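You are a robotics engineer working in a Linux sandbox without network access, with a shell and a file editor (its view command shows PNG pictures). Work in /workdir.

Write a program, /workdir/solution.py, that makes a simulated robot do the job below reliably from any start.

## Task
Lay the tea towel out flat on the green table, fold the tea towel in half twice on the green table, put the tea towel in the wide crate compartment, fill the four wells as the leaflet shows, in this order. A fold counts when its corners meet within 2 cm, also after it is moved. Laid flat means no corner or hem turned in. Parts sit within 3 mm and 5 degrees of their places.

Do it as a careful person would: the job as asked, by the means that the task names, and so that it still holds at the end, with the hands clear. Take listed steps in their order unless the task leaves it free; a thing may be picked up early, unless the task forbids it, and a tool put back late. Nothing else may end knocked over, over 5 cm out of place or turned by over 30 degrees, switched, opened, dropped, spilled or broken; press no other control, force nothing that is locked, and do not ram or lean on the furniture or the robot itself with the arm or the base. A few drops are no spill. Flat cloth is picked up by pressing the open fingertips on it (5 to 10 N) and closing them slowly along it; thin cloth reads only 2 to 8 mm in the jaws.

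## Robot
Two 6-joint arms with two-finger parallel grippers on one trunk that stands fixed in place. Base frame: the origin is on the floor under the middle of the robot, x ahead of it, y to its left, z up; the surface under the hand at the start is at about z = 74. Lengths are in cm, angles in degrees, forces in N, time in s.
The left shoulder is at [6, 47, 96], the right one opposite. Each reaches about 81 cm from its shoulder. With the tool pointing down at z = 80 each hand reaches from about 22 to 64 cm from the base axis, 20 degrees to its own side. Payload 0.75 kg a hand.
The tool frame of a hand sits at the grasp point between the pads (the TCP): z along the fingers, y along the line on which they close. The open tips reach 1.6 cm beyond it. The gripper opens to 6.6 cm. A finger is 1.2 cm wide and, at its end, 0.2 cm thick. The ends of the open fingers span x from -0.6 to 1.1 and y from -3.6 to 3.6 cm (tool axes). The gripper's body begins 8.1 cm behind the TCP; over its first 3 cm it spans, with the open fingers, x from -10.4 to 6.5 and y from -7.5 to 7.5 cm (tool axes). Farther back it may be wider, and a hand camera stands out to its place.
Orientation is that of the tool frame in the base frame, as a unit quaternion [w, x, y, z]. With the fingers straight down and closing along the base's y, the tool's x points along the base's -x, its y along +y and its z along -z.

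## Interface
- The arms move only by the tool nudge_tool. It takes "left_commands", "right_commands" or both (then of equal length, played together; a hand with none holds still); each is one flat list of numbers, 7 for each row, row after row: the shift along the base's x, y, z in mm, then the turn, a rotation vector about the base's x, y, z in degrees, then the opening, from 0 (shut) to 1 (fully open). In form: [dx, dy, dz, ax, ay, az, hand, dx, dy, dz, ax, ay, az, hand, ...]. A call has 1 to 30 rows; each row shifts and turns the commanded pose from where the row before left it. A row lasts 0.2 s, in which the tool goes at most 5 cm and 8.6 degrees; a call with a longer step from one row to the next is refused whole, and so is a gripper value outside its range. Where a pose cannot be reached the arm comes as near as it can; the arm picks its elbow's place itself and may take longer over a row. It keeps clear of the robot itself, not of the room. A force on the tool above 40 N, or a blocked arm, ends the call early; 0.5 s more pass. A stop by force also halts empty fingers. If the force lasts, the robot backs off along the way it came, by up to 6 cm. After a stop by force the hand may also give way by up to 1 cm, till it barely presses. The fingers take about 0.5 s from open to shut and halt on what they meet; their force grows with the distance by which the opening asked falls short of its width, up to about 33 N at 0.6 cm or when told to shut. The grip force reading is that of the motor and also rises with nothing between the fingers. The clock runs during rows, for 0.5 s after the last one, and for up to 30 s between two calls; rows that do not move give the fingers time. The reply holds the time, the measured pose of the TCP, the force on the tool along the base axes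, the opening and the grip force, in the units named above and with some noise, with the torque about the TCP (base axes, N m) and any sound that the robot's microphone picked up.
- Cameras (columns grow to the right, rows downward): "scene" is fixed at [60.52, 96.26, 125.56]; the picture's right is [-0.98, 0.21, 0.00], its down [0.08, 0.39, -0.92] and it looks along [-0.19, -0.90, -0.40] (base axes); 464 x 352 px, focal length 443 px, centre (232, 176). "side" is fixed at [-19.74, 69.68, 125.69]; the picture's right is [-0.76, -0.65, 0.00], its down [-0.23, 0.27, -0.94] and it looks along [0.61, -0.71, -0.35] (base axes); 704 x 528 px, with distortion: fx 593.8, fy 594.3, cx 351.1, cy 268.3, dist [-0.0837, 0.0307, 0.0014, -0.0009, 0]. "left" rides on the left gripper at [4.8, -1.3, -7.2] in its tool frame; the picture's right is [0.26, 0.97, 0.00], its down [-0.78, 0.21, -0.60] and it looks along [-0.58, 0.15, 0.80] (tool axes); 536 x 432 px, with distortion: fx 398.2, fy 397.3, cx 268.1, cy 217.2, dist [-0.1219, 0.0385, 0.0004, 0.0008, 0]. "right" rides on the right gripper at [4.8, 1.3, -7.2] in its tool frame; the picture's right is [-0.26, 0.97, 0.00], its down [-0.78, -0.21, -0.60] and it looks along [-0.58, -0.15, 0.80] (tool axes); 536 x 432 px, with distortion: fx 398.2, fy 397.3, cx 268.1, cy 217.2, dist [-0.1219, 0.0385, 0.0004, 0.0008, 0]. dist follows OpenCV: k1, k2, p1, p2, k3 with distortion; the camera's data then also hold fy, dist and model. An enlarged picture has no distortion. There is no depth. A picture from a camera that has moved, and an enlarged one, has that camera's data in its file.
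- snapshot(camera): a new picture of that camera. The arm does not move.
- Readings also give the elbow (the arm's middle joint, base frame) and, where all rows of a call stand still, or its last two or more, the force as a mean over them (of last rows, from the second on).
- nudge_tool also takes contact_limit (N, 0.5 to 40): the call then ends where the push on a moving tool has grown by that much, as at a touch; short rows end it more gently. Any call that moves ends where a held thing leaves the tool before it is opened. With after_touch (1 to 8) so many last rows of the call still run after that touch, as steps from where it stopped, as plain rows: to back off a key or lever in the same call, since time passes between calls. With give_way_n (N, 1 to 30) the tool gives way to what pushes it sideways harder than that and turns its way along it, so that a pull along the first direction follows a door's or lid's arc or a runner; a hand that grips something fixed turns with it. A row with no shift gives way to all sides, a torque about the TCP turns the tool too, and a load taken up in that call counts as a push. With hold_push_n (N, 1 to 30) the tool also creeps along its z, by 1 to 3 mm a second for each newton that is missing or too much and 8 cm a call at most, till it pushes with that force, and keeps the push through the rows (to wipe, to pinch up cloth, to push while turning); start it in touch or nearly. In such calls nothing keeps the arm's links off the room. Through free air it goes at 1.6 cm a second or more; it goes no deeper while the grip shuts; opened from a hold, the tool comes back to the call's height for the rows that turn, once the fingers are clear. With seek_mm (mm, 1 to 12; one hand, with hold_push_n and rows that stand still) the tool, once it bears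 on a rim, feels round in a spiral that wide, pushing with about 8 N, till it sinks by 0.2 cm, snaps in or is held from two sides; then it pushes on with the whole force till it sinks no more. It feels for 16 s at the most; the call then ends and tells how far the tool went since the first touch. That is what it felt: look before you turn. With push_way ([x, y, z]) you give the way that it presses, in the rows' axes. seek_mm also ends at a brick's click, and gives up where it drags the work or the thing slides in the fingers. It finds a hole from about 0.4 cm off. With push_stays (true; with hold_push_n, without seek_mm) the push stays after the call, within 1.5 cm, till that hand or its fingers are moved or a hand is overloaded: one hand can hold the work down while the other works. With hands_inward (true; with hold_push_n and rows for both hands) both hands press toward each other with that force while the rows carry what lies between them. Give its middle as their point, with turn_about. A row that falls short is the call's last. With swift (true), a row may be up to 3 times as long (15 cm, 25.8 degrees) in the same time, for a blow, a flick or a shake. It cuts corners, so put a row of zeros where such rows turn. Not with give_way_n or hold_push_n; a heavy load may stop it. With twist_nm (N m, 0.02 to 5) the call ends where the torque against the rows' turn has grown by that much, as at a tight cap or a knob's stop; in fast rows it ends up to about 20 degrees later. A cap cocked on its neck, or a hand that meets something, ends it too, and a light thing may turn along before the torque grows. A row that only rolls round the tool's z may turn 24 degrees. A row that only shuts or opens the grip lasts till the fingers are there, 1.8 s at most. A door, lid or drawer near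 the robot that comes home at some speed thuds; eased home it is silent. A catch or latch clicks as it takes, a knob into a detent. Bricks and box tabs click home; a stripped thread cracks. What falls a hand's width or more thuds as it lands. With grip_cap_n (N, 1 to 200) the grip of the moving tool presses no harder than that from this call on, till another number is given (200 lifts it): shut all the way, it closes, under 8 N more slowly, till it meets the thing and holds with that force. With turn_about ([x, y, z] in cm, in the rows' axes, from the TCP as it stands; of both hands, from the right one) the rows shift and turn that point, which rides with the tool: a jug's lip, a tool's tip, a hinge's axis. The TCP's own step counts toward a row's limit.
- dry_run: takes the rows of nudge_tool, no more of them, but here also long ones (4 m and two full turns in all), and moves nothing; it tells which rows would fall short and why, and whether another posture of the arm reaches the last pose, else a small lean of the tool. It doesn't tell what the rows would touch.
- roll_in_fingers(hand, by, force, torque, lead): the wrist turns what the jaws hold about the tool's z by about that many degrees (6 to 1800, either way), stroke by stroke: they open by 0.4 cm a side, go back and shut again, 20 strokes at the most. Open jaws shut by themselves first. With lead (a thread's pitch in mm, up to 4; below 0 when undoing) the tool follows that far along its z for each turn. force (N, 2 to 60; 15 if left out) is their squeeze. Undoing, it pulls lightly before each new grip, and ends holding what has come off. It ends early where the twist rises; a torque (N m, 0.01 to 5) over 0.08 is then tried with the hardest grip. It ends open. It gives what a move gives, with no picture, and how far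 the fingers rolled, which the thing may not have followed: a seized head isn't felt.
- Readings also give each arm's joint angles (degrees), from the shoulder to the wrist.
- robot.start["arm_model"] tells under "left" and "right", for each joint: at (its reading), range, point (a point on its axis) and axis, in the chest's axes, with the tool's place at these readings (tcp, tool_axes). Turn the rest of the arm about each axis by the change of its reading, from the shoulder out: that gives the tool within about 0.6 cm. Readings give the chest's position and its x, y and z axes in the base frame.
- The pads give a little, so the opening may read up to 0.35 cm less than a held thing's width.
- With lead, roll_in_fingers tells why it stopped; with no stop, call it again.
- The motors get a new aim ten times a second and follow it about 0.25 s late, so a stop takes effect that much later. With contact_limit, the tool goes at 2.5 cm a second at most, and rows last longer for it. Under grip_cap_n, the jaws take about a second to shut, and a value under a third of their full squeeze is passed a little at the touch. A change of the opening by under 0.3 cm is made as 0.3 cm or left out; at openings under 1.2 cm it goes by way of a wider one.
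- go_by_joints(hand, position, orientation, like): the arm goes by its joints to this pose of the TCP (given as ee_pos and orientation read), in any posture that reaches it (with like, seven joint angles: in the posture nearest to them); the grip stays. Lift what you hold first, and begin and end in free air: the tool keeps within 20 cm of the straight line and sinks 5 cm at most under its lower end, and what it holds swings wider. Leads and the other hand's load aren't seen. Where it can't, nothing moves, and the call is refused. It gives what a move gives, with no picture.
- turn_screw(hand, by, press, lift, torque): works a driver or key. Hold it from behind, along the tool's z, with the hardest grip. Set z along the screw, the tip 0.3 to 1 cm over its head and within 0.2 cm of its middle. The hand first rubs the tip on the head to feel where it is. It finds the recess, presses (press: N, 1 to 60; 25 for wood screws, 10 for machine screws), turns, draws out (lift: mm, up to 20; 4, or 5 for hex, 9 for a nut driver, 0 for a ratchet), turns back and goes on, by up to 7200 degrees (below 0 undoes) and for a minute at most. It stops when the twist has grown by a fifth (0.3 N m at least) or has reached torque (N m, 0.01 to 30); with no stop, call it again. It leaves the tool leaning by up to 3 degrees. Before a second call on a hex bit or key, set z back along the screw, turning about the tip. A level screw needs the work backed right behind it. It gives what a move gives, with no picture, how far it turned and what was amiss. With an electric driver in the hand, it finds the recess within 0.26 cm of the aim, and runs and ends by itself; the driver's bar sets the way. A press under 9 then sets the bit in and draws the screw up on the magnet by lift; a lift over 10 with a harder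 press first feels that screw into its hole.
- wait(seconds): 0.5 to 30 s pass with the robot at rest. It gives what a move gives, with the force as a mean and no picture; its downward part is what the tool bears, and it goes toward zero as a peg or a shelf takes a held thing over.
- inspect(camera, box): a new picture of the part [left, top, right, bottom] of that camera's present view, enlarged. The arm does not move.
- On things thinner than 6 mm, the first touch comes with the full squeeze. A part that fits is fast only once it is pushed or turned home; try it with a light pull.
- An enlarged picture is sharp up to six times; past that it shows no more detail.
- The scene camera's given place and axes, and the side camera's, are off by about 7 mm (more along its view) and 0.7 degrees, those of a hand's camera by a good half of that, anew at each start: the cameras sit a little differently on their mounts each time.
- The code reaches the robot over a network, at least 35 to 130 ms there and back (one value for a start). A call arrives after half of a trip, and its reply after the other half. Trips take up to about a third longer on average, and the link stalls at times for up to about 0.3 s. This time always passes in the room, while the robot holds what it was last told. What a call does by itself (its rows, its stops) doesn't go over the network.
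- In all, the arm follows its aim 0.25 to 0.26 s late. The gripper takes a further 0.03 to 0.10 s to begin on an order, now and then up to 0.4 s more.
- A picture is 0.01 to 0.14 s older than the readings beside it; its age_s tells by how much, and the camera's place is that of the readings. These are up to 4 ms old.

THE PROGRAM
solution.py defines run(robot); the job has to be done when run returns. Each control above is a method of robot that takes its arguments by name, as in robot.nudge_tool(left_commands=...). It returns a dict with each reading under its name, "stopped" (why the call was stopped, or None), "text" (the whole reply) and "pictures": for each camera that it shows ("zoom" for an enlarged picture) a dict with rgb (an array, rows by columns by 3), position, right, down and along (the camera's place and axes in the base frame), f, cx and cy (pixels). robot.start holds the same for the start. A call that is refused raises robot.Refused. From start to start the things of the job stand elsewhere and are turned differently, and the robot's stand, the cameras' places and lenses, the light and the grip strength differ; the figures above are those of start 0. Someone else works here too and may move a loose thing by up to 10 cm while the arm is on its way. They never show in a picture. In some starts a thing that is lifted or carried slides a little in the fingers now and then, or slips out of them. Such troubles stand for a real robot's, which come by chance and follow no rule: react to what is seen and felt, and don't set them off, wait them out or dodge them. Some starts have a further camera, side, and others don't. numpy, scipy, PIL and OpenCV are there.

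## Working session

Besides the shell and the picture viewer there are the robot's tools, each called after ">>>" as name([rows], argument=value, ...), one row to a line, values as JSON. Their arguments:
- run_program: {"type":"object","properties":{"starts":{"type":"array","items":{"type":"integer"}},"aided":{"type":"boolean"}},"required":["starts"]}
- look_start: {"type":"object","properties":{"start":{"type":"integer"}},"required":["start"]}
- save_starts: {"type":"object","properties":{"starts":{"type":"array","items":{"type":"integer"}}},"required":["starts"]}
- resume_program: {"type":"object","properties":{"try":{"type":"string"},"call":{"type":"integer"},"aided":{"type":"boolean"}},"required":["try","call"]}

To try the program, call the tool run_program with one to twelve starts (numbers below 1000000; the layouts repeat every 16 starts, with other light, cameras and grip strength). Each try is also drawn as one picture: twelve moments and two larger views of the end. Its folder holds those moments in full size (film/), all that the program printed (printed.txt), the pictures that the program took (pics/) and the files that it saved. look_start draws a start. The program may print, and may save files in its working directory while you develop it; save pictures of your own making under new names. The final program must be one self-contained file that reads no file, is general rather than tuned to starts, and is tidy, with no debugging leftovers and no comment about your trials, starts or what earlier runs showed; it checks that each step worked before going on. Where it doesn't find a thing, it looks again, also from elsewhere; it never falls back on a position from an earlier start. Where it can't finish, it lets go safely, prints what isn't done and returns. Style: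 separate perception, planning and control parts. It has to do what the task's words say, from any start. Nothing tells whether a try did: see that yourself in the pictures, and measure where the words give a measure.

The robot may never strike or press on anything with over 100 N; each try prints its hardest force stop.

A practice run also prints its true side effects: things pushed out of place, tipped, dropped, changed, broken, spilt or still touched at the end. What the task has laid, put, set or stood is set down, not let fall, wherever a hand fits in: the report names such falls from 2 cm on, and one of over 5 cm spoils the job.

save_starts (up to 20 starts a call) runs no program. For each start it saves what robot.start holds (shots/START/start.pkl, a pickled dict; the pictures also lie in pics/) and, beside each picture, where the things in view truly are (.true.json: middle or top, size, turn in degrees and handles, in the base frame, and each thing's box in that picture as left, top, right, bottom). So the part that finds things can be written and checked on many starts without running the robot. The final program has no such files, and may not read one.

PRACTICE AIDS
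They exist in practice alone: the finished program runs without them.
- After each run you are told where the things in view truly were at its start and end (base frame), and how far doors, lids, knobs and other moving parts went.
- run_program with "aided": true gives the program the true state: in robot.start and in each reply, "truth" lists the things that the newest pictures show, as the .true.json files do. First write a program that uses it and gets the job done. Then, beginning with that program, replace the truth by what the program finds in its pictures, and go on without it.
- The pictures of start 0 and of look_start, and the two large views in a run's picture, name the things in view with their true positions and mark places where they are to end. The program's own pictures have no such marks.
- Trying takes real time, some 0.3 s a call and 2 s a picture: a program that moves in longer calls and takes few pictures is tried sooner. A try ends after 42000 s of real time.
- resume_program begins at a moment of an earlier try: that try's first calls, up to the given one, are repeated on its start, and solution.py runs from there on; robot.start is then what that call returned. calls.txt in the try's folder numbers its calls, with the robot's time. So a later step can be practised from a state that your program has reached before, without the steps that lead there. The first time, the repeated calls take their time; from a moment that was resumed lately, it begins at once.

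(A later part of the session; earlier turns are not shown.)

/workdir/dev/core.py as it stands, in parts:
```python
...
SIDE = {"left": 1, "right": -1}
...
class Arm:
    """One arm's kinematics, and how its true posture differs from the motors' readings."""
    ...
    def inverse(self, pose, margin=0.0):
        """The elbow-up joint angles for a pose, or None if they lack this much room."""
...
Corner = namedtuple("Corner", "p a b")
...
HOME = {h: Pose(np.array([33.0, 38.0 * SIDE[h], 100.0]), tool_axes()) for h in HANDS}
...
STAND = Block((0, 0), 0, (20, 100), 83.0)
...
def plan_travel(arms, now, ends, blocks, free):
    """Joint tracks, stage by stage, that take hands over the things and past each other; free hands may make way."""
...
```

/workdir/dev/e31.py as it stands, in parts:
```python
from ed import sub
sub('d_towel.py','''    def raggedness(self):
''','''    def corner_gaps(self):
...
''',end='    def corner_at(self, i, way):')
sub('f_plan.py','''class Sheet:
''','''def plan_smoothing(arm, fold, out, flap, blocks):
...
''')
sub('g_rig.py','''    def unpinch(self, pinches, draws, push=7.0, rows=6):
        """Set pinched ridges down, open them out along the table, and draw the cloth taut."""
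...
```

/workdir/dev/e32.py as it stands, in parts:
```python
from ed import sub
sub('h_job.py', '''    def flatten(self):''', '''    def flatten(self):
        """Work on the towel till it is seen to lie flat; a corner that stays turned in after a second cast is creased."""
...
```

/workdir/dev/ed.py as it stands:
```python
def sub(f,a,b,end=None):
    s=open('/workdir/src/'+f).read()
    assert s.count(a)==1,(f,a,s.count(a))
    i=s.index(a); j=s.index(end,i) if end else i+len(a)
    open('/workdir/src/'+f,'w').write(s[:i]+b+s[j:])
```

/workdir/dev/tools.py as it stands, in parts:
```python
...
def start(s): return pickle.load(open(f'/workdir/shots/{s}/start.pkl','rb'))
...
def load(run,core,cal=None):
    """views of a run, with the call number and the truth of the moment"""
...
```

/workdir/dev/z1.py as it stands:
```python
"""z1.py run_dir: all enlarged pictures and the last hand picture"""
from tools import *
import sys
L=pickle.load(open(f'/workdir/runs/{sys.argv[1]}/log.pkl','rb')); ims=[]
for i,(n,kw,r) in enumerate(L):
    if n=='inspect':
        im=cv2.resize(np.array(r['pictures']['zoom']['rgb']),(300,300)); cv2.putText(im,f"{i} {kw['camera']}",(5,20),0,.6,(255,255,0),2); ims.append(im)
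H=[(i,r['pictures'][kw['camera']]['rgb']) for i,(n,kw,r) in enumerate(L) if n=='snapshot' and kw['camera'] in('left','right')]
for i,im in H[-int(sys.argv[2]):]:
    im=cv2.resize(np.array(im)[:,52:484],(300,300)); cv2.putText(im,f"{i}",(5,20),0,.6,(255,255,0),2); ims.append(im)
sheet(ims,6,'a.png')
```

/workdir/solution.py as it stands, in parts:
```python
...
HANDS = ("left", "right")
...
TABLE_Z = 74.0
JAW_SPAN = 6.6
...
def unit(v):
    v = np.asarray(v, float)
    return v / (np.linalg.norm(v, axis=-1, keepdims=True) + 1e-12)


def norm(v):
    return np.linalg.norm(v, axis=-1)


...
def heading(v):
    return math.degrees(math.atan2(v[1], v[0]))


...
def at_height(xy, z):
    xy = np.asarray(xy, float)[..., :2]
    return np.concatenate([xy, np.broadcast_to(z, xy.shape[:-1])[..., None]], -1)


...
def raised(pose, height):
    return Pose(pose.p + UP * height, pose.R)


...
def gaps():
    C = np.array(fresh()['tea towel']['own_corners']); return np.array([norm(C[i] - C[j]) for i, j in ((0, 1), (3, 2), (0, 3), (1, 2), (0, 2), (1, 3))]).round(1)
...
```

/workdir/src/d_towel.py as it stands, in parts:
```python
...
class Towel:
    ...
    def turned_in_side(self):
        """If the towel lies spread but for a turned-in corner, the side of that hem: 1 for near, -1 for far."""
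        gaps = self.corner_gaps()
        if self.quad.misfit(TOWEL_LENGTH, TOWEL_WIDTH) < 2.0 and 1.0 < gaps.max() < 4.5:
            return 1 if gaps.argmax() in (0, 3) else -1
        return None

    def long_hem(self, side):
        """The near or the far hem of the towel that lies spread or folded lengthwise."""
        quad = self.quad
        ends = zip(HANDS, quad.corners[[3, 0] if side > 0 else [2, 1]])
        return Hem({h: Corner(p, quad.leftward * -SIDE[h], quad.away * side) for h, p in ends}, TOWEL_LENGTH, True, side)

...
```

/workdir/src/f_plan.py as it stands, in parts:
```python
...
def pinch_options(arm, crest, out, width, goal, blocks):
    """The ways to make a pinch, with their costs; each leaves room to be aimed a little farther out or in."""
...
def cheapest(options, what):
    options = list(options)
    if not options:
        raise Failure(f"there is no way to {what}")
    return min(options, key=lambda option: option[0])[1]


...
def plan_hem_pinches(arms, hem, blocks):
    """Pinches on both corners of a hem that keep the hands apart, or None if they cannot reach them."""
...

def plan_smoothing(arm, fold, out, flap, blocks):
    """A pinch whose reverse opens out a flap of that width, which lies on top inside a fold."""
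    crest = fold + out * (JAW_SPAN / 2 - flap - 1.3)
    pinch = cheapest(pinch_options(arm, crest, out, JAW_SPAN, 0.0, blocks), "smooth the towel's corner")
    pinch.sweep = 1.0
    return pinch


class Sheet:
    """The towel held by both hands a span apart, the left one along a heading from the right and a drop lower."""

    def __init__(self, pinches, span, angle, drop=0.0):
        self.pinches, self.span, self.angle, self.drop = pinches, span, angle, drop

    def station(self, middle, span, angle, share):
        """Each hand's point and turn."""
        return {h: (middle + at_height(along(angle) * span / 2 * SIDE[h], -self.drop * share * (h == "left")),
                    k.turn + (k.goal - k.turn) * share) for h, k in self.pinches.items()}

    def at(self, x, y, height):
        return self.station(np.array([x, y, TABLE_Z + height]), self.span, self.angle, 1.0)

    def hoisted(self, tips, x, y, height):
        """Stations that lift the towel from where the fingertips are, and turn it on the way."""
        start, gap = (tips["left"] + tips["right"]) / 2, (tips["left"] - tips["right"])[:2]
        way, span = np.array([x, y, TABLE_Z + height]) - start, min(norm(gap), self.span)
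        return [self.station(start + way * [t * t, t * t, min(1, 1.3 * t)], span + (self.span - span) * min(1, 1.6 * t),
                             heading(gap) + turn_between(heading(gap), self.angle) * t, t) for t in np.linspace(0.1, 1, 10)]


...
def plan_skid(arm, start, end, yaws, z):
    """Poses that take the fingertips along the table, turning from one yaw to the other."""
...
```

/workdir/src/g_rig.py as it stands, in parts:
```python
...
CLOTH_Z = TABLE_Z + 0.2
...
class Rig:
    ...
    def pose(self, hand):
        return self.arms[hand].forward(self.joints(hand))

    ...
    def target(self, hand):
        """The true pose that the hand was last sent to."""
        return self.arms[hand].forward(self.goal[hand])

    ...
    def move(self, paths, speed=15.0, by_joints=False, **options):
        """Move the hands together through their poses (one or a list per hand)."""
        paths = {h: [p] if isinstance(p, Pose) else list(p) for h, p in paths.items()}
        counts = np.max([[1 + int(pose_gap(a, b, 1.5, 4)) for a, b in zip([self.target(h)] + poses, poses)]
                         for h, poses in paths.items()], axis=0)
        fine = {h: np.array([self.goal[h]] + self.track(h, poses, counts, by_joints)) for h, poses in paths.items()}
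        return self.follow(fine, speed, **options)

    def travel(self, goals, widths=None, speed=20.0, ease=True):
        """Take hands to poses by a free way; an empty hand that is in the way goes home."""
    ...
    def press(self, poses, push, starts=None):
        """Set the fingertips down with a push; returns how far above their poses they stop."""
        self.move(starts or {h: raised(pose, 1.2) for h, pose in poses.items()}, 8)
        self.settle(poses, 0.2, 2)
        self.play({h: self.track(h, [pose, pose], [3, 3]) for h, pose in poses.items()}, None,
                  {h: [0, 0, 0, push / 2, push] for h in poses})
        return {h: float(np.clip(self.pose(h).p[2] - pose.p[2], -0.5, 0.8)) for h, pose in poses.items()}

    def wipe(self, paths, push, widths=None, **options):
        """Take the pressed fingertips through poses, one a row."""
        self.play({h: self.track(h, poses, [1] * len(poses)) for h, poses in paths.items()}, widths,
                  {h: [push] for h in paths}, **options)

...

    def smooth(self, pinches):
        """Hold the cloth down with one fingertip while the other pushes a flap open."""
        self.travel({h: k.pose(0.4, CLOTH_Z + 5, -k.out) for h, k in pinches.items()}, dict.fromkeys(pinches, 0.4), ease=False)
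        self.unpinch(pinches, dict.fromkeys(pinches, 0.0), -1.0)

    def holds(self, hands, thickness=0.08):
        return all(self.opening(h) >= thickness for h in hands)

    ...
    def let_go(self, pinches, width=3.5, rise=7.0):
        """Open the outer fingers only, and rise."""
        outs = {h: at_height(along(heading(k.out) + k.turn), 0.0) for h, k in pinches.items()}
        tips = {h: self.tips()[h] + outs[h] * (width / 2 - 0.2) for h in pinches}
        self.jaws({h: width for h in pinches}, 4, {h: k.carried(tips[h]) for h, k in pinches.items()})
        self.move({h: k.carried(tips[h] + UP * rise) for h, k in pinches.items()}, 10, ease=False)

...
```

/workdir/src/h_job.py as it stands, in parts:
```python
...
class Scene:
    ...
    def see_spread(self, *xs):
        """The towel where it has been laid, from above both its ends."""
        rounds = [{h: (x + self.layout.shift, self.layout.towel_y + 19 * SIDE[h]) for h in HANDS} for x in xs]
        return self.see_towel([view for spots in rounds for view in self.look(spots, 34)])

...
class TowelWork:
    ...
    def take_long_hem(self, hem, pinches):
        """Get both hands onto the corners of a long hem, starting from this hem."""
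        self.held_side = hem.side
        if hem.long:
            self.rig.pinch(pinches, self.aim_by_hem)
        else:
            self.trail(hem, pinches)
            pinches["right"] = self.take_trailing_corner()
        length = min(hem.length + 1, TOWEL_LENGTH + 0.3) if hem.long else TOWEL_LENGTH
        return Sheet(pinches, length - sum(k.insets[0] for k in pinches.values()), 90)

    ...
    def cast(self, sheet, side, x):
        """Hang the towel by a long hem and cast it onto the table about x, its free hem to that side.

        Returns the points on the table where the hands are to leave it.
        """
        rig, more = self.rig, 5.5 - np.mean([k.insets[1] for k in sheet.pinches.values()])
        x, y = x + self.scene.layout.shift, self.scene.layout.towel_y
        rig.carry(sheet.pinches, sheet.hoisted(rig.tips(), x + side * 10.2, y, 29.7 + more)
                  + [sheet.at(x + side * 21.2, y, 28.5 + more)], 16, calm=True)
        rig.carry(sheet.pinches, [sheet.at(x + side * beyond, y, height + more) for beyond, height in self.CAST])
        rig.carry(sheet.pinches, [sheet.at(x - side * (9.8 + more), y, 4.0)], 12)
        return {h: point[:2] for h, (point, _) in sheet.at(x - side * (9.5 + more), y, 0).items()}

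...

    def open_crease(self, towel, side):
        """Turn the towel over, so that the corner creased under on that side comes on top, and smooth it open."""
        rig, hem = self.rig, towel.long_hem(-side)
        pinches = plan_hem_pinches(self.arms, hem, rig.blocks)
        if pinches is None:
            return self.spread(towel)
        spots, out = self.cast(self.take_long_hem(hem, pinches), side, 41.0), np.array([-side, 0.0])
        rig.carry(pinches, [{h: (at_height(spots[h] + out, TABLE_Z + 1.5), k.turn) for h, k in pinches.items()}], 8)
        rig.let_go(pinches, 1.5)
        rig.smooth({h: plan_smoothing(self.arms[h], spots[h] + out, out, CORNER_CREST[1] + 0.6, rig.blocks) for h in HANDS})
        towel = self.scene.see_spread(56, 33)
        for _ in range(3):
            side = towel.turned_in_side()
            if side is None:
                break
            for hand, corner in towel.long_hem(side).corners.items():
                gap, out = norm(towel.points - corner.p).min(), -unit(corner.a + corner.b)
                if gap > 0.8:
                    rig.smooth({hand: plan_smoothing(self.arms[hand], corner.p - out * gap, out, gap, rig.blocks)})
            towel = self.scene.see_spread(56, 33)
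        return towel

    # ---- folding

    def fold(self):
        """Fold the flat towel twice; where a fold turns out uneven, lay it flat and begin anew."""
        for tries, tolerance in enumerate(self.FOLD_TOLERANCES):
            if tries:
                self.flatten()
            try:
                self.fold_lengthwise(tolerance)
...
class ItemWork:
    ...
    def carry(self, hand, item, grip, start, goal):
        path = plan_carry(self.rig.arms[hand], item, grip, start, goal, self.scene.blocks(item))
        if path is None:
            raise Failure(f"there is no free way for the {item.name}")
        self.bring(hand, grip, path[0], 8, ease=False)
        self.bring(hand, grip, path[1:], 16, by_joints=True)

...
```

```bash
cd /workdir; cat runs/032_start161/dev.txt | cut -c1-220 | head -120; cd dev; python3 z1.py 032_start161 2
```

```text
[2 380s 3r] restored [-0.07 -0.06 -0.  ]
[3 380s 4r] start open 0.99 top 74.7 [[59.4, -25.4, 74.1], [31.4, -22.4, 74.3], [28.3, 20.0, 74.7], [59.7, 20.2, 74.1]]
[10 389s 30r] leaflet [ 71.33 -45.54  87.8 ] 8.800086012417577
[18 398s 62r] seen [[28.3, -25.7], [59.5, -25.9], [59.9, 20.1], [28.4, 20.1]] L [45.93 45.8 ] W [31.28 31.54] rag 2.5 area 1441
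[20 398s 66r] is open 0.99 top 74.7 [[59.4, -25.4, 74.1], [31.4, -22.4, 74.3], [28.3, 20.0, 74.7], [59.7, 20.2, 74.1]]
[20 398s 66r] side 1 [2.46 0.38 0.32 0.28]
[20 398s 66r] pinch [('l', array([54.88, 17.8 ]), -90, 3), ('r', array([ 54.54, -23.53]), 90, -6)]
[22 403s 79r] margin 2.85
[23 403s 80r] margin 2.95
[26 408s 98r] level {'left': -0.10232668464830397, 'right': -0.32646462752030914}
[26 408s 98r] pressed l tip [57.11 17.88 74.13] err [ 0.18  0.09 -0.1 ] op 4.16 F [-3.5  3.1  6.2]
[26 408s 98r] pressed r tip [ 56.75 -23.51  73.94] err [ 0.06  0.03 -0.33] op 4.19 F [-4.8 -2.   5.8]
[28 414s 147r] gathered {'l': 0.24, 'r': 0.22}
[28 414s 147r] pinched l tip [56.92 17.73 76.57] err [-0.01 -0.06 -0.16] op 0.24 F [ 1.4 -0.5 -3.5]
[28 414s 147r] pinched r tip [ 56.75 -23.66  76.68] err [ 0.06 -0.12 -0.08] op 0.22 F [ 1.3  2.4 -4.6]
[31 414s 152r] pinched open 0.89 top 78.4 [[58.4, -25.1, 75.7], [33.3, -22.5, 74.3], [30.2, 20.0, 74.7], [57.4, 20.1, 75.1]]
[35 424s 235r] held l tip [30.09 17.63 75.37] err [ 0.09  0.18 -0.13] op 0.24 F [ 1.  -0.3  3.7]
[35 424s 235r] held r tip [ 29.9  -23.28  75.48] err [-0.1   0.17 -0.02] op 0.22 F [1.  0.2 1.8]
[36 424s 238r] held open 0.89 top 77.0 [[31.6, -25.0, 74.4], [54.1, -23.7, 76.1], [56.3, 20.0, 74.1], [31.1, 19.8, 74.3]]
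[39 427s 281r] before smooth open 0.92 top 76.1 [[30.9, -25.3, 75.5], [54.1, -23.7, 76.1], [56.3, 20.0, 74.1], [31.1, 19.7, 75.2]]
[43 429s 289r] held l tip [35.61 17.57 79.13] err [ 0.01  0.12 -0.07] op 0.49 F [ 1.  -0.9  1.9]
[43 429s 289r] held r tip [ 35.47 -23.34  79.38] err [-0.13  0.11  0.18] op 0.51 F [0.3 0.1 2.4]
[44 429s 290r] held open 0.92 top 76.1 [[30.9, -25.3, 75.5], [54.1, -23.7, 76.1], [56.3, 20.0, 74.1], [31.1, 19.7, 75.2]]
[46 433s 323r] level {'left': -0.04128986660438727, 'right': -0.1506386570779199}
[46 433s 323r] pressed l tip [34.87 17.62 74.16] err [ 0.27  0.17 -0.04] op 0.32 F [2.5 0.  9.1]
[46 433s 323r] pressed r tip [ 34.26 -23.35  74.05] err [-0.34  0.1  -0.15] op 0.38 F [-1.4 -1.9  4.3]
[51 438s 402r] ironed open 0.9 top 76.1 [[26.5, -25.4, 75.5], [49.7, -22.9, 76.1], [50.0, 20.9, 74.1], [24.8, 19.4, 75.2]]
[52 438s 403r] smoothed open 0.9 top 76.1 [[26.5, -25.4, 75.5], [49.7, -22.9, 76.1], [50.0, 20.9, 74.1], [24.8, 19.4, 75.2]]
[63 448s 441r] seen [[23.6, -25.9], [51.9, -25.2], [50.3, 20.8], [21.8, 19.5]] L [45.97 45.43] W [28.3  28.48] rag 2.0 area 1292
[65 448s 445r] is open 0.9 top 76.1 [[26.5, -25.4, 75.5], [49.7, -22.9, 76.1], [50.0, 20.9, 74.1], [24.8, 19.4, 75.2]]
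[65 448s 445r] STAGE again [0.23 1.95 0.2  0.35] 1.9545482001929126
[65 448s 445r] STAGE flatten
[72 457s 474r] seen [[23.5, -26.1], [51.9, -25.0], [50.3, 20.8], [21.8, 19.5]] L [45.87 45.68] W [28.43 28.55] rag 1.4 area 1295
[74 457s 478r] is open 0.9 top 76.1 [[26.5, -25.4, 75.5], [49.7, -22.9, 76.1], [50.0, 20.9, 74.1], [24.8, 19.4, 75.2]]
[74 457s 478r] hem long 1 [array([22.09, 19.28]), array([ 23.74, -25.84])] 45.25 pull [0. 0.]
[74 457s 478r] pinch [('l', array([26.94, 17.95]), -65, -33), ('r', array([ 28.61, -22.96]), 104, 6)]
[76 462s 489r] margin None
[77 462s 491r] margin 3.2
[81 467s 523r] level {'left': -0.030790585036100993, 'right': -0.11095696735830529}
[81 467s 523r] pressed l tip [24.84 16.87 74.5 ] err [-0.19 -0.18 -0.03] op 4.21 F [-2.8  4.6 11.9]
[81 467s 523r] pressed r tip [ 26.12 -23.51  74.15] err [-0.22  0.   -0.11] op 4.16 F [-0.2 -0.4  8.5]
[83 477s 639r] gathered {'l': 0.16, 'r': 0.27}
[83 477s 639r] pinched l tip [24.78 16.99 77.05] err [-0.26 -0.06  0.03] op 0.16 F [ 4.4 -7.5 -5.2]
[83 477s 639r] pinched r tip [ 26.06 -23.55  76.63] err [-0.28 -0.04 -0.14] op 0.27 F [ 2.4  2.8 -4.5]
[86 477s 645r] pinched open 0.82 top 79.0 [[26.5, -25.3, 78.2], [47.0, -24.0, 76.1], [49.2, 19.6, 74.1], [24.0, 19.5, 79.0]]
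[89 487s 741r] held l tip [32.91 17.51 78.05] err [ 0.03 -0.15  0.05] op 0.19 F [ 5.7 -6.3 -2.7]
[89 487s 741r] held r tip [ 32.85 -23.41  78.07] err [-0.03  0.25  0.07] op 0.27 F [ 4.8  4.7 -4.1]
[90 487s 744r] held open 0.84 top 79.9 [[33.2, -25.0, 79.9], [52.9, -26.6, 76.1], [60.9, 16.1, 74.1], [31.8, 20.5, 79.0]]
[93 491s 810r] level {'left': 0.09117169859193552, 'right': -0.05032566766416835}
[93 491s 810r] pressed l tip [33.05 17.37 74.29] err [ 0.05 -0.21  0.09] op 0.16 F [-3.3  1.6  7.1]
[93 491s 810r] pressed r tip [ 33.06 -23.56  74.15] err [ 0.07  0.14 -0.05] op 0.27 F [-2.3  0.1  6.4]
[98 501s 973r] ironed open 0.89 top 76.8 [[29.1, -26.4, 75.3], [52.1, -25.2, 76.1], [54.8, 18.1, 74.1], [28.8, 17.6, 76.8]]
[106 512s 1005r] seen [[25.9, -26.8], [53.9, -27.4], [55.1, 18.0], [26.9, 18.1]] L [45.38 44.92] W [27.99 28.21] rag 1.7 area 1288
[108 512s 1008r] is open 0.89 top 76.8 [[29.1, -26.4, 75.3], [52.1, -25.2, 76.1], [54.8, 18.1, 74.1], [28.8, 17.6, 76.8]]
[108 512s 1008r] hem long -1 [array([55.1 , 17.76]), array([ 51.78, -27.17])] 46.0 pull [-1.9  1. ]
[108 512s 1008r] pinch [('l', array([50.04, 15.59]), -92, 0), ('r', array([ 47.75, -23.43]), 72, 0)]
[110 517s 1021r] margin 3.0500000000000003
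[111 517s 1022r] margin 3.75
[115 523s 1058r] level {'left': -0.09848530978966608, 'right': -0.20554526594942502}
[115 523s 1058r] pressed l tip [52.22 15.64 74.1 ] err [-0.06  0.11 -0.1 ] op 4.19 F [-5.6  3.3  9.3]
[115 523s 1058r] pressed r tip [ 50.67 -24.35  73.99] err [ 0.12 -0.   -0.21] op 4.21 F [-1.  -0.4  5.6]
[117 528s 1113r] gathered {'l': 0.24, 'r': 0.0}
[117 528s 1113r] REPINCH ['right']
[121 533s 1148r] level {'right': -0.02582947360717469}
[121 533s 1148r] pressed r tip [ 50.74 -24.55  74.17] err [ 0.19 -0.2  -0.03] op 0.0 F [0.9 2.7 1.6]
[124 538s 1181r] margin 3.45
[127 543s 1216r] level {'right': -0.2168645669222542}
[127 543s 1216r] pressed r tip [ 51.26 -24.61  73.98] err [ 0.19 -0.1  -0.22] op 4.21 F [ 4.1  2.5 10.1]
[129 548s 1265r] gathered {'r': 0.0}
[129 548s 1265r] REPINCH ['right']
[133 554s 1308r] level {'right': -0.1701812696272782}
[133 554s 1308r] pressed r tip [ 51.34 -24.71  74.03] err [ 0.26 -0.19 -0.17] op 0.0 F [1.5 1.6 1.4]
[135 558s 1359r] FAILURE a pinch missed the towel ['experiment', 'flatten', 'spread', 'take_long_hem', 'pinch']
[144 570s 1405r] seen [[26.5, -26.1], [54.7, -27.2], [56.6, 17.8], [29.3, 19.3]] L [45.  45.5] W [28.25 27.35] rag 0.9 area 1280
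[146 570s 1408r] is open 0.89 top 76.8 [[29.7, -25.8, 75.3], [52.9, -25.6, 75.6], [56.7, 17.7, 74.1], [31.4, 18.5, 76.8]]
[146 570s 1408r] hem long 1 [array([30.06, 18.98]), array([ 26.79, -25.93])] 45.25 pull [-0.5  0. ]
[146 570s 1408r] pinch [('l', array([34.69, 16.  ]), -98, 0), ('r', array([ 31.86, -23.78]), 88, 0)]
[148 574s 1416r] margin 3.45
[149 574s 1417r] margin 3.2
[152 578s 1440r] level {'left': -0.015420811408375812, 'right': -0.0889059412511699}
[152 578s 1440r] pressed l tip [31.98 16.38 74.18] err [-0.09  0.01 -0.02] op 4.19 F [ 2.  -0.4 12. ]
[152 578s 1440r] pressed r tip [ 29.37 -23.94  74.11] err [-0.1  -0.23 -0.09] op 4.21 F [-0.1 -1.2  3.3]
[154 593s 1600r] gathered {'l': 0.19, 'r': 0.27}
[154 593s 1600r] pinched l tip [32.02 16.18 76.65] err [-0.04 -0.19 -0.05] op 0.19 F [ 2.4 -2.3 -3.7]
[154 593s 1600r] pinched r tip [ 29.19 -23.97  76.73] err [-0.28 -0.26  0.03] op 0.27 F [ 1.4  1.2 -4.9]
[157 593s 1607r] pinched open 0.84 top 78.5 [[28.7, -25.8, 78.5], [50.4, -27.2, 75.6], [57.5, 16.4, 74.1], [32.1, 18.0, 76.5]]
[160 602s 1718r] held l tip [32.98 17.33 77.94] err [-0.02 -0.12 -0.06] op 0.19 F [ 6.1 -5.5 -4.2]
[160 602s 1718r] held r tip [ 33.1  -23.4   78.17] err [0.1  0.05 0.17] op 0.27 F [ 6.1  4.4 -4.7]
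[161 602s 1721r] held open 0.83 top 79.9 [[32.7, -25.3, 79.9], [53.5, -26.0, 75.5], [59.6, 17.8, 74.1], [32.8, 19.2, 77.9]]
[163 606s 1761r] level {'left': 0.020951489583993066, 'right': 0.07171036266501574}
[163 606s 1761r] pressed l tip [33.   17.25 74.22] err [-0.1  -0.2   0.02] op 0.19 F [-3.8  3.1  8.7]
[163 606s 1761r] pressed r tip [ 33.35 -23.41  74.27] err [0.25 0.04 0.07] op 0.27 F [0.2 1.2 2.8]
[168 611s 1829r] ironed open 0.9 top 75.5 [[28.9, -24.8, 75.5], [52.1, -23.7, 75.5], [54.3, 20.4, 74.1], [28.5, 20.1, 74.4]]
[176 621s 1859r] seen [[26.1, -25.2], [53.9, -25.3], [54.4, 20.3], [26.1, 20.4]] L [45.61 45.64] W [27.79 28.29] rag 1.2 area 1297
[178 621s 1862r] is open 0.9 top 75.5 [[28.9, -24.8, 75.5], [52.1, -23.7, 75.5], [54.3, 20.4, 74.1], [28.5, 20.1, 74.4]]
[178 621s 1862r] hem long -1 [array([54.38, 20.19]), array([ 52.5 , -25.29])] 46.25 pull [-0.01  1.  ]
[178 621s 1862r] pinch [('l', array([49.32, 18.05]), -92, 0), ('r', array([ 48.16, -21.91]), 77, 0)]
[180 627s 1873r] margin 3.0500000000000003
[181 627s 1874r] margin 3.5500000000000003
[185 632s 1903r] level {'left': -0.13267313787905266, 'right': -0.14480483842670822}
[185 632s 1903r] pressed l tip [51.43 18.26 74.07] err [-0.14  0.28 -0.13] op 4.19 F [-2.7  1.3  9.1]
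[185 632s 1903r] pressed r tip [ 50.8  -22.43  74.06] err [-0.04  0.11 -0.14] op 4.21 F [1.4 0.  2.6]
[187 638s 1946r] gathered {'l': 0.24, 'r': 0.22}
[187 638s 1946r] pinched l tip [51.4  18.39 76.33] err [-0.17  0.41 -0.37] op 0.24 F [ 8.1 -5.4 -4. ]
[187 638s 1946r] pinched r tip [ 50.8  -22.39  76.83] err [-0.04  0.15  0.13] op 0.22 F [ 0.3  0.1 -4.7]
[190 638s 1951r] pinched open 0.8 top 78.4 [[30.6, -24.8, 75.4], [52.0, -24.0, 77.3], [51.5, 20.6, 74.8], [30.5, 20.0, 74.4]]
[193 647s 2023r] held l tip [53.4  17.34 77.92] err [-0.2  -0.11 -0.08] op 0.24 F [-11.9   7.2   2.1]
[193 647s 2023r] held r tip [ 53.63 -23.45  78.28] err [ 0.03 -0.    0.28] op 0.22 F [-10.4  -5.    0.8]
[194 647s 2024r] held open 0.86 top 79.8 [[27.9, -26.3, 74.1], [55.3, -24.8, 78.7], [53.6, 19.6, 76.4], [27.9, 18.3, 75.5]]
[198 652s 2067r] level {'left': -0.049491351824244134, 'right': -0.32976139141122474}
[198 652s 2067r] pressed l tip [53.5  17.51 74.15] err [ 0.    0.06 -0.05] op 0.24 F [ 6.4 -3.   1.8]
[198 652s 2067r] pressed r tip [ 53.22 -23.48  73.87] err [-0.28 -0.03 -0.33] op 0.22 F [4.8 2.  8.6]
[203 657s 2110r] ironed open 1.0 top 75.5 [[28.9, -26.3, 74.1], [59.0, -25.0, 75.5], [59.5, 19.8, 74.1], [28.7, 18.4, 75.5]]
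[211 668s 2140r] seen [[28.9, -26.5], [60.6, -26.0], [59.8, 19.7], [28.5, 18.8]] L [45.74 45.37] W [31.69 31.26] rag 1.1 area 1441
[213 668s 2144r] is open 1.0 top 75.5 [[28.9, -26.3, 74.1], [59.0, -25.0, 75.5], [59.5, 19.8, 74.1], [28.7, 18.4, 75.5]]
[213 668s 2144r] FAILURE the towel does not lie flat ['_run_code', '<module>', 'practice', 'main', 'experiment', 'flatten']
[213 668s 2144r] Traceback (most recent call last):
  File "solution.py", line 2375, in practice
    main(tap)
    ~~~~^^^^^
```

View /workdir/view/a.png

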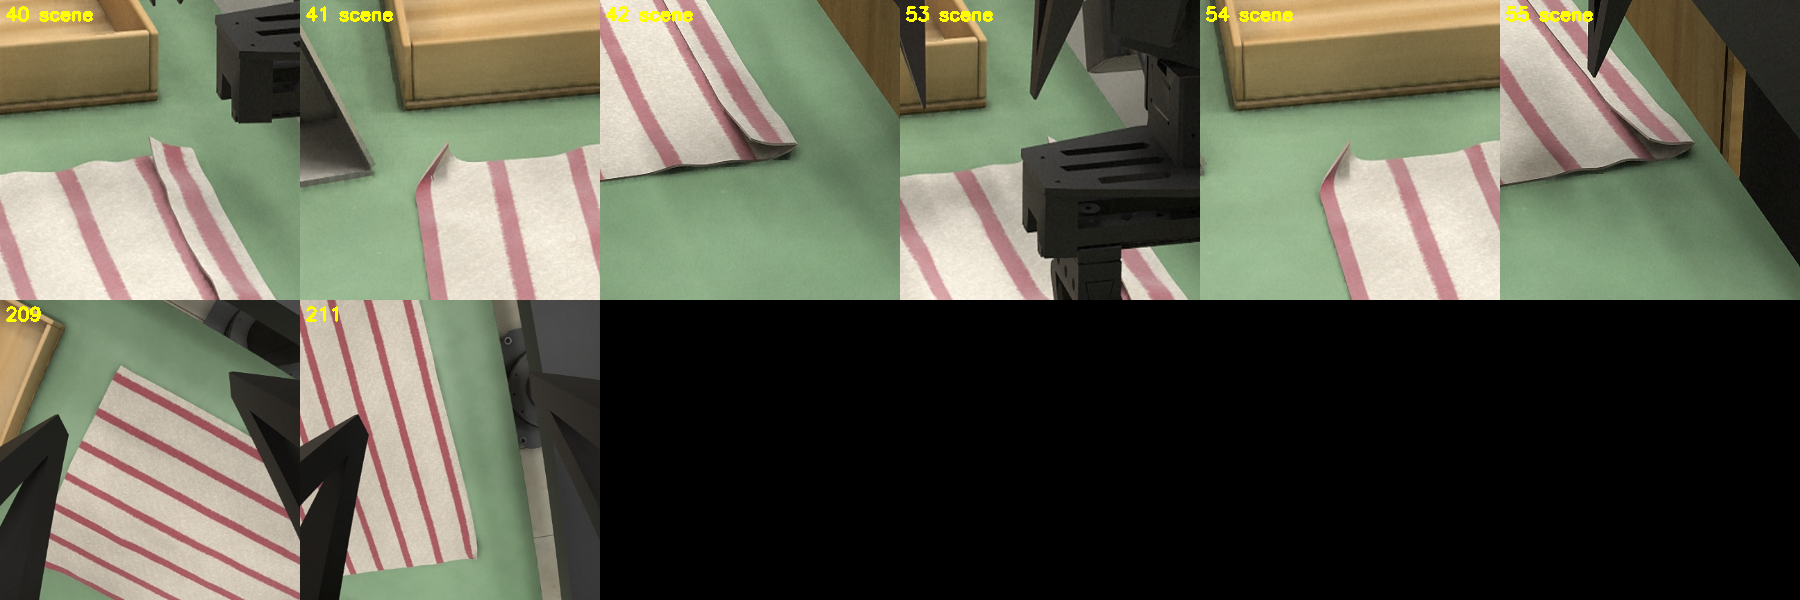

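```bash
cd /workdir/dev; cat > e33.py <<'EOF'
from ed import sub
sub('h_job.py', '''    def open_crease(self, towel, side):''', '''    def smooth_corner(self, towel, side):
        """Wipe the more turned-in corner of the hem on that side outward; returns the towel as it then lies."""
        corners = towel.long_hem(side).corners
        hand = max(HANDS, key=lambda h: norm(towel.points - corners[h].p).min())
        self.rig.smooth(hand, plan_smoothing(self.arms, hand, corners[hand], self.rig.blocks))
        return self.scene.see_spread(56, 33)

    def open_crease(self, towel, side):
        """Smooth a creased corner open; if it lies underneath, turn the towel over first."""
        rig, towel = self.rig, self.smooth_corner(towel, side)
        hem = towel.long_hem(-side)
        pinches = towel.turned_in_side() == side and plan_hem_pinches(self.arms, hem, rig.blocks)
        if not pinches:
            return towel
        spots = self.cast(self.take_long_hem(hem, pinches), side, 41.0)
        rig.carry(pinches, [{h: (at_height(spots[h] - [side, 0], TABLE_Z + 1.5), k.turn) for h, k in pinches.items()}], 8)
        rig.let_go(pinches, 1.5)
        return self.smooth_corner(self.scene.see_spread(56, 33), -side)

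''', end='''    # ---- folding''')
sub('h_job.py', '''        self.held_side = hem.side
''', '')
sub('h_job.py', '''        x, y = x + self.scene.layout.shift, self.scene.layout.towel_y
''', '''        x, y, self.held_side = x + self.scene.layout.shift, self.scene.layout.towel_y, side
''')
sub('f_plan.py', '''def plan_smoothing(arm, fold, out, flap, blocks):''', '''def plan_smoothing(arms, hand, corner, blocks):
    """For both hands, a pinch's poses: on a corner that this hand is to wipe outward, and far inside it."""
    out = -unit(corner.a + corner.b)
    crests = {h: corner.p - out * 3.5 if h == hand else corner.p + corner.a * 28 + corner.b * 15 for h in HANDS}
    return {h: cheapest(pinch_options(arms[h], crest, out, JAW_SPAN, 0.0, blocks), "smooth the towel's corner")
            for h, crest in crests.items()}


''', end='class Sheet:')
sub('g_rig.py', '''    def smooth(self, pinches):''', '''    def smooth(self, hand, pinches):
        """Wipe outward across one hand's pinch with the fingertips together, while the other hand holds the cloth down."""
        starts = {h: k.pose(0.4, CLOTH_Z, -4.5 * k.out) for h, k in pinches.items()}
        self.travel({h: raised(pose, 4) for h, pose in starts.items()}, dict.fromkeys(HANDS, 0.4), ease=False)
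        self.press({h: pose for h, pose in starts.items() if h != hand}, 15)
        level, pinch = self.press({hand: starts[hand]}, 3)[hand], pinches[hand]
        self.wipe({hand: [pinch.pose(0.4, CLOTH_Z + level, way * pinch.out) for way in np.linspace(-4.5, 4.0, 14)]}, 3)
        self.move({h: raised(self.target(h), 4) for h in HANDS}, 8, ease=False)

''', end='    def holds(')
sub('d_towel.py', '1.0 < gaps.max() < 4.5', '1.2 < gaps.max() < 4.5')
EOF
python3 e33.py; cd ..; grep -n "unpinch(" src/*.py | cut -c1-170; cat dev/wall.sh; dev/build.sh; python3 -m pyflakes solution.py 2>&1 | head; cd dev; (time ./wall.sh) 2>&1 | cut -c1-200 | tail -30
```

```text
src/g_rig.py:203:            self.unpinch(pinches, dict.fromkeys(pinches, 0.0))
src/g_rig.py:206:    def unpinch(self, pinches, draws, lead=0.0, push=7.0, rows=6):
src/h_job.py:267:        self.rig.unpinch({h: k.undone_at(spots[h], draws[h]) for h, k in sheet.pinches.items()}, draws, 1.0)
#!/bin/bash
export OMP_NUM_THREADS=1 OPENBLAS_NUM_THREADS=1; cd /workdir/dev
python3 world.py 0 1 2 3 4 5 6 7 "$@" > /tmp/a.txt 2>&1 &  python3 world.py 8 9 10 11 12 13 14 15 "$@" > /tmp/b.txt 2>&1; wait; cat /tmp/a.txt /tmp/b.txt | sed 's/Not done.*//' | cut -c1-260
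python3.13: No module named pyflakes
== start 9
  t 636 cpu 17 calls 289 pics 74 [26, 97, 176, 199, 249, 421, 472, 527, 583] {}
  crate [-0.4  0.1] wells [0.03, 0.05, 0.07, 0.07]
== start 10
  t 620 cpu 19 calls 276 pics 73 [26, 80, 161, 184, 234, 407, 459, 514, 566] {('well wax melt bar', 'candle tin'): 0.7}
  crate [-0.4  0. ] wells [0.06, 0.05, 0.05, 0.05]
== start 11
  Failure t=77 the oil bottle is not where it was ['run', 'clear_table', 'shift', 'transfer', 'pick']
  t 653 cpu 17 calls 294 pics 77 [26, 104, 187, 210, 260, 433, 484, 543, 600] {}
  crate [-0.4  0.1] wells [0.04, 0.02, 0.08, 0.04]
== start 12
  t 628 cpu 16 calls 289 pics 74 [26, 92, 171, 195, 245, 417, 467, 523, 575] {}
  crate [-0.4  0.1] wells [0.05, 0.05, 0.05, 0.03]
== start 13
  Failure t=97 the right hand cannot slide the towel ['flatten', 'spread', 'pull_nearer', 'plan_towel_slide', 'plan_skid']
  Failure t=97 the left hand cannot slide the towel ['flatten', 'spread', 'pull_nearer', 'plan_towel_slide', 'plan_skid']
  t 643 cpu 20 calls 293 pics 74 [26, 92, 175, 199, 248, 425, 477, 534, 590] {}
  crate [-0.4  0.1] wells [0.03, 0.07, 0.06, 0.08]
== start 14
  limit pack left [ 54.16  46.68  26.49 -10.47 127.43 -27.05]
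  limit pack left [ 54.19  46.8   26.16 -10.54 127.75 -27.57]
  t 650 cpu 17 calls 295 pics 74 [26, 94, 178, 202, 251, 425, 476, 537, 594] {('well wax melt bar', 'oil bottle'): 0.5}
  crate [-0.4  0.1] wells [0.04, 0.29, 0.14, 0.06]
== start 15
  t 605 cpu 16 calls 272 pics 71 [26, 78, 141, 164, 214, 387, 438, 495, 552] {('well matchbox', 'oil bottle'): 0.6}
  crate [-0.4  0.1] wells [0.04, 0.03, 0.03, 0.08]

real	2m30.683s
user	4m49.395s
sys	0m4.795s
```

```bash
cd /workdir/dev; grep -c Stopped /tmp/a.txt /tmp/b.txt; grep -n "Traceback\|Error\|Stopped" /tmp/a.txt /tmp/b.txt | head; cat > s33.py <<'EOF'
import pickle, numpy as np, itertools
from core import *
st=pickle.load(open('/workdir/shots/1/start.pkl','rb')); arms={h:Arm(h,st) for h in HANDS}
for (cx,cy) in ((41,-3),(43.5,-3),(43.5,2),(43.5,12),(46,-3),(48.5,-3),(43.5,-8)):
  out=[]
  for side in (1,-1):
    for h in HANDS:
        k=Corner(np.array([cx-side*15.6,cy+22.6*SIDE[h]]),np.array([0,-SIDE[h]*1.]),np.array([side*1.,0]))
        try:
            P=plan_smoothing(arms,h,k,[STAND])
            ok=all(arms[g].inverse(p.pose(.4,CLOTH_Z+z,w*p.out),-2) is not None for g,p in P.items() for z in (0,4) for w in ((-4.5,0,4) if g==h else (-4.5,)))
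            goals={g:arms[g].inverse(raised(p.pose(.4,CLOTH_Z,-4.5*p.out),4),-2) for g,p in P.items()}
            try: plan_travel(arms,{g:arms[g].inverse(HOME[g]) for g in HANDS},goals,[STAND],list(HANDS)); tr=''
            except Failure as e: tr='T'
            out.append((side,h[0],ok,tr,[p.pitch for p in P.values()]))
        except Failure as e: out.append((side,h[0],'none'))
  print(cx,cy,out)
EOF
python3 s33.py
```

```text
/tmp/a.txt:0
/tmp/b.txt:0
41 -3 [(1, 'l', True, '', [0, 0]), (1, 'r', True, '', [0, 0]), (-1, 'l', True, '', [0, 0]), (-1, 'r', True, '', [0, 0])]
43.5 -3 [(1, 'l', True, '', [0, 0]), (1, 'r', True, '', [0, 0]), (-1, 'l', False, '', [0, 0]), (-1, 'r', 'none')]
43.5 2 [(1, 'l', True, '', [0, 0]), (1, 'r', True, '', [0, 0]), (-1, 'l', True, '', [0, 0]), (-1, 'r', True, '', [0, 0])]
43.5 12 [(1, 'l', True, '', [0, 18]), (1, 'r', True, '', [0, 0]), (-1, 'l', 'none'), (-1, 'r', True, '', [0, 15])]
46 -3 [(1, 'l', True, '', [0, 0]), (1, 'r', True, '', [3, 0]), (-1, 'l', False, '', [6, 0]), (-1, 'r', 'none')]
48.5 -3 [(1, 'l', True, '', [0, 0]), (1, 'r', True, '', [6, 0]), (-1, 'l', True, '', [15, 0]), (-1, 'r', 'none')]
43.5 -8 [(1, 'l', True, '', [0, 0]), (1, 'r', True, '', [9, 0]), (-1, 'l', True, '', [9, 0]), (-1, 'r', 'none')]
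```

```bash
cd /workdir; grep -n "^def reaching" -A16 src/*.py | cut -d- -f3-; grep -n "^def plan_skid" -A24 src/f_plan.py | cut -d- -f2-; grep -n "^def plan_towel_slide" -A20 src/f_plan.py | cut -d- -f2-;  grep -n "^def tool_axes" -A8 src/*.py | cut -d- -f3-; grep -n "^PITCHES" src/*.py
```

```text
src/f_plan.py:50:def reaching(arm, tip, R, margin=3.0):
    """The fingertips at a point, the tool leaned from the axes R as little as reach demands."""
    axis = at_height(-across(unit((tip - arm.shoulder)[:2])), 0.0)
    for lean in range(0, 100, 2):
        pose = tip_pose(tip, turn_matrix(axis * lean) @ R)
        if arm.inverse(pose, margin) is not None:
            return pose
    raise Failure(f"the {arm.hand} hand cannot reach {np.round(tip)}")


# ---- keeping clear

class Block:
    """An obstacle: a box on the table whose near face may lean back."""

    def __init__(self, centre, yaw, half, top, slope=0.0):
        u, v, foot = at_height(along(yaw), 0.0), at_height(along(yaw + 90), 0.0), at_height(centre, TABLE_Z)
367:def plan_skid(arm, start, end, yaws, z):
    """Poses that take the fingertips along the table, turning from one yaw to the other."""
    count = 3 + int(max(norm(end - start) / 1.6, abs(yaws[1] - yaws[0]) / 5))
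    for pitch in PITCHES:
        height = z + 0.6 * abs(math.sin(math.radians(pitch)))
        poses = [tip_pose(at_height(xy, height), tool_axes(yaw, pitch))
                 for xy, yaw in zip(np.linspace(start, end, count), np.linspace(*yaws, count))]
        if all(arm.inverse(raised(pose, lift), 2) is not None for pose in poses for lift in (0, 3)):
            return poses
    raise Failure(f"the {arm.hand} hand cannot slide the towel")


def plan_towel_slide(arms, towel, pull):
    """The hand that slides the heaped towel by as much of the pull as it can, and its poses."""
    start = leading_spot(towel, unit(pull))
    for end in (start + pull * share for share in (1.0, 0.8, 0.6, 0.4)):
        for hand in sorted(HANDS, key=lambda h: norm(np.array([start, end]) - arms[h].shoulder[:2]).max()):
            yaw = heading((start + end) / 2 - arms[hand].shoulder[:2])
            with contextlib.suppress(Failure):
                return hand, plan_skid(arms[hand], start, end, (yaw, yaw), TABLE_Z + 0.6)
    raise Failure("the towel is out of reach")


class EndHold:
    """The poses of a hand that holds the folded towel's end by its faces, that deep in the jaws.
379:def plan_towel_slide(arms, towel, pull):
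    """The hand that slides the heaped towel by as much of the pull as it can, and its poses."""
    start = leading_spot(towel, unit(pull))
    for end in (start + pull * share for share in (1.0, 0.8, 0.6, 0.4)):
        for hand in sorted(HANDS, key=lambda h: norm(np.array([start, end]) - arms[h].shoulder[:2]).max()):
            yaw = heading((start + end) / 2 - arms[hand].shoulder[:2])
            with contextlib.suppress(Failure):
                return hand, plan_skid(arms[hand], start, end, (yaw, yaw), TABLE_Z + 0.6)
    raise Failure("the towel is out of reach")


class EndHold:
    """The poses of a hand that holds the folded towel's end by its faces, that deep in the jaws.

    The fingers are so far aside of the end's middle, and cross it at a skew, which lends the hand reach.
    """

    def __init__(self, arm, end, way, depth, aside=0.0, skew=0.0):
        self.arm, self.end, self.way, self.depth, self.skew = arm, end - across(way) * aside, way, depth, skew

    def at(self, beyond, height, roll):
src/a_base.py:64:def tool_axes(yaw=0.0, pitch=0.0, roll=0.0):
    """Fingers down and the camera facing along yaw; pitch leans the fingers that way."""
    return rot(2, yaw) @ rot(1, -pitch) @ rot(0, roll) @ TOOL_DOWN


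def heading(v):
    return math.degrees(math.atan2(v[1], v[0]))


src/f_plan.py:12:PITCHES = sorted(range(-33, 43, 3), key=abs)
```

```bash
cd /workdir/dev; cat > e34.py <<'EOF'
from ed import sub
sub('f_plan.py', '''def plan_smoothing(arms, hand, corner, blocks):''', '', end='class Sheet:')
sub('f_plan.py', '''class EndHold:''', '''def plan_smoothing(arms, hand, corner):
    """The poses of the hand that wipes a corner outward, and of the other, which holds the towel down far inside it."""
    inward, inside = unit(corner.a + corner.b), corner.p + corner.a * 28 + corner.b * 15
    ways = {h: (corner.p + inward * 8, corner.p - inward * 0.5) if h == hand else (inside, inside) for h in HANDS}
    return {h: plan_skid(arms[h], start, end, [heading(end - arms[h].shoulder[:2])] * 2, CLOTH_Z) for h, (start, end) in ways.items()}


class EndHold:''')
sub('g_rig.py', '''    def smooth(self, hand, pinches):''', '''    def smooth(self, hand, paths):
        """Wipe one hand's fingertips lightly along its path, while the other hand holds the cloth down."""
        self.travel({h: raised(poses[0], 3) for h, poses in paths.items()}, dict.fromkeys(HANDS, 1.0), ease=False)
        self.press({h: poses[0] for h, poses in paths.items() if h != hand}, 15)
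        level = self.press({hand: paths[hand][0]}, 3)[hand]
        self.wipe({hand: [raised(pose, level) for pose in paths[hand][1:] + paths[hand][-1:]]}, 3)
        self.move({h: raised(self.target(h), 3) for h in HANDS}, 8, ease=False)

''', end='    def holds(')
sub('h_job.py', 'corners[hand], self.rig.blocks))', 'corners[hand]))')
EOF
python3 e34.py; cd ..; dev/build.sh; cd dev; sed -i 's/plan_smoothing(arms,h,k,\[STAND\])/plan_smoothing(arms,h,k)/; s/ok=all.*/ok=True/; s/raised(p.pose(.4,CLOTH_Z,-4.5\*p.out),4)/raised(p[0],3)/; s/\[p.pitch for p in P.values()\]/[round(np.degrees(np.arccos(-p[0].R[2,2]))) for p in P.values()]/' s33.py; python3 s33.py; cd ..; tail -5 solution.py; grep -c "" solution.py
```

```text
41 -3 [(1, 'l', True, '', [0, 0]), (1, 'r', True, '', [0, 0]), (-1, 'l', True, '', [0, 0]), (-1, 'r', True, '', [0, 0])]
43.5 -3 [(1, 'l', True, '', [0, 0]), (1, 'r', True, '', [0, 0]), (-1, 'l', True, '', [3, 0]), (-1, 'r', True, '', [0, 0])]
43.5 2 [(1, 'l', True, '', [0, 0]), (1, 'r', True, '', [0, 0]), (-1, 'l', True, '', [0, 0]), (-1, 'r', True, '', [0, 3])]
43.5 12 [(1, 'l', True, '', [0, 18]), (1, 'r', True, '', [0, 0]), (-1, 'l', True, '', [0, 21]), (-1, 'r', True, '', [0, 15])]
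46 -3 [(1, 'l', True, '', [0, 0]), (1, 'r', True, '', [3, 0]), (-1, 'l', True, '', [9, 0]), (-1, 'r', True, '', [6, 3])]
48.5 -3 [(1, 'l', True, '', [0, 0]), (1, 'r', True, '', [6, 0]), (-1, 'l', True, '', [15, 0]), (-1, 'r', True, '', [9, 9])]
43.5 -8 [(1, 'l', True, '', [0, 0]), (1, 'r', True, '', [9, 0]), (-1, 'l', True, '', [9, 0]), (-1, 'r', True, '', [9, 0])]
            print(f"Stopped: {trouble}. Not done: {', '.join(name for name, _ in steps[done:])}.")
            break
    with contextlib.suppress(Failure, robot.Refused):
        rig.set_down_cloth()
        rig.travel(HOME, ease=False)
2342
```

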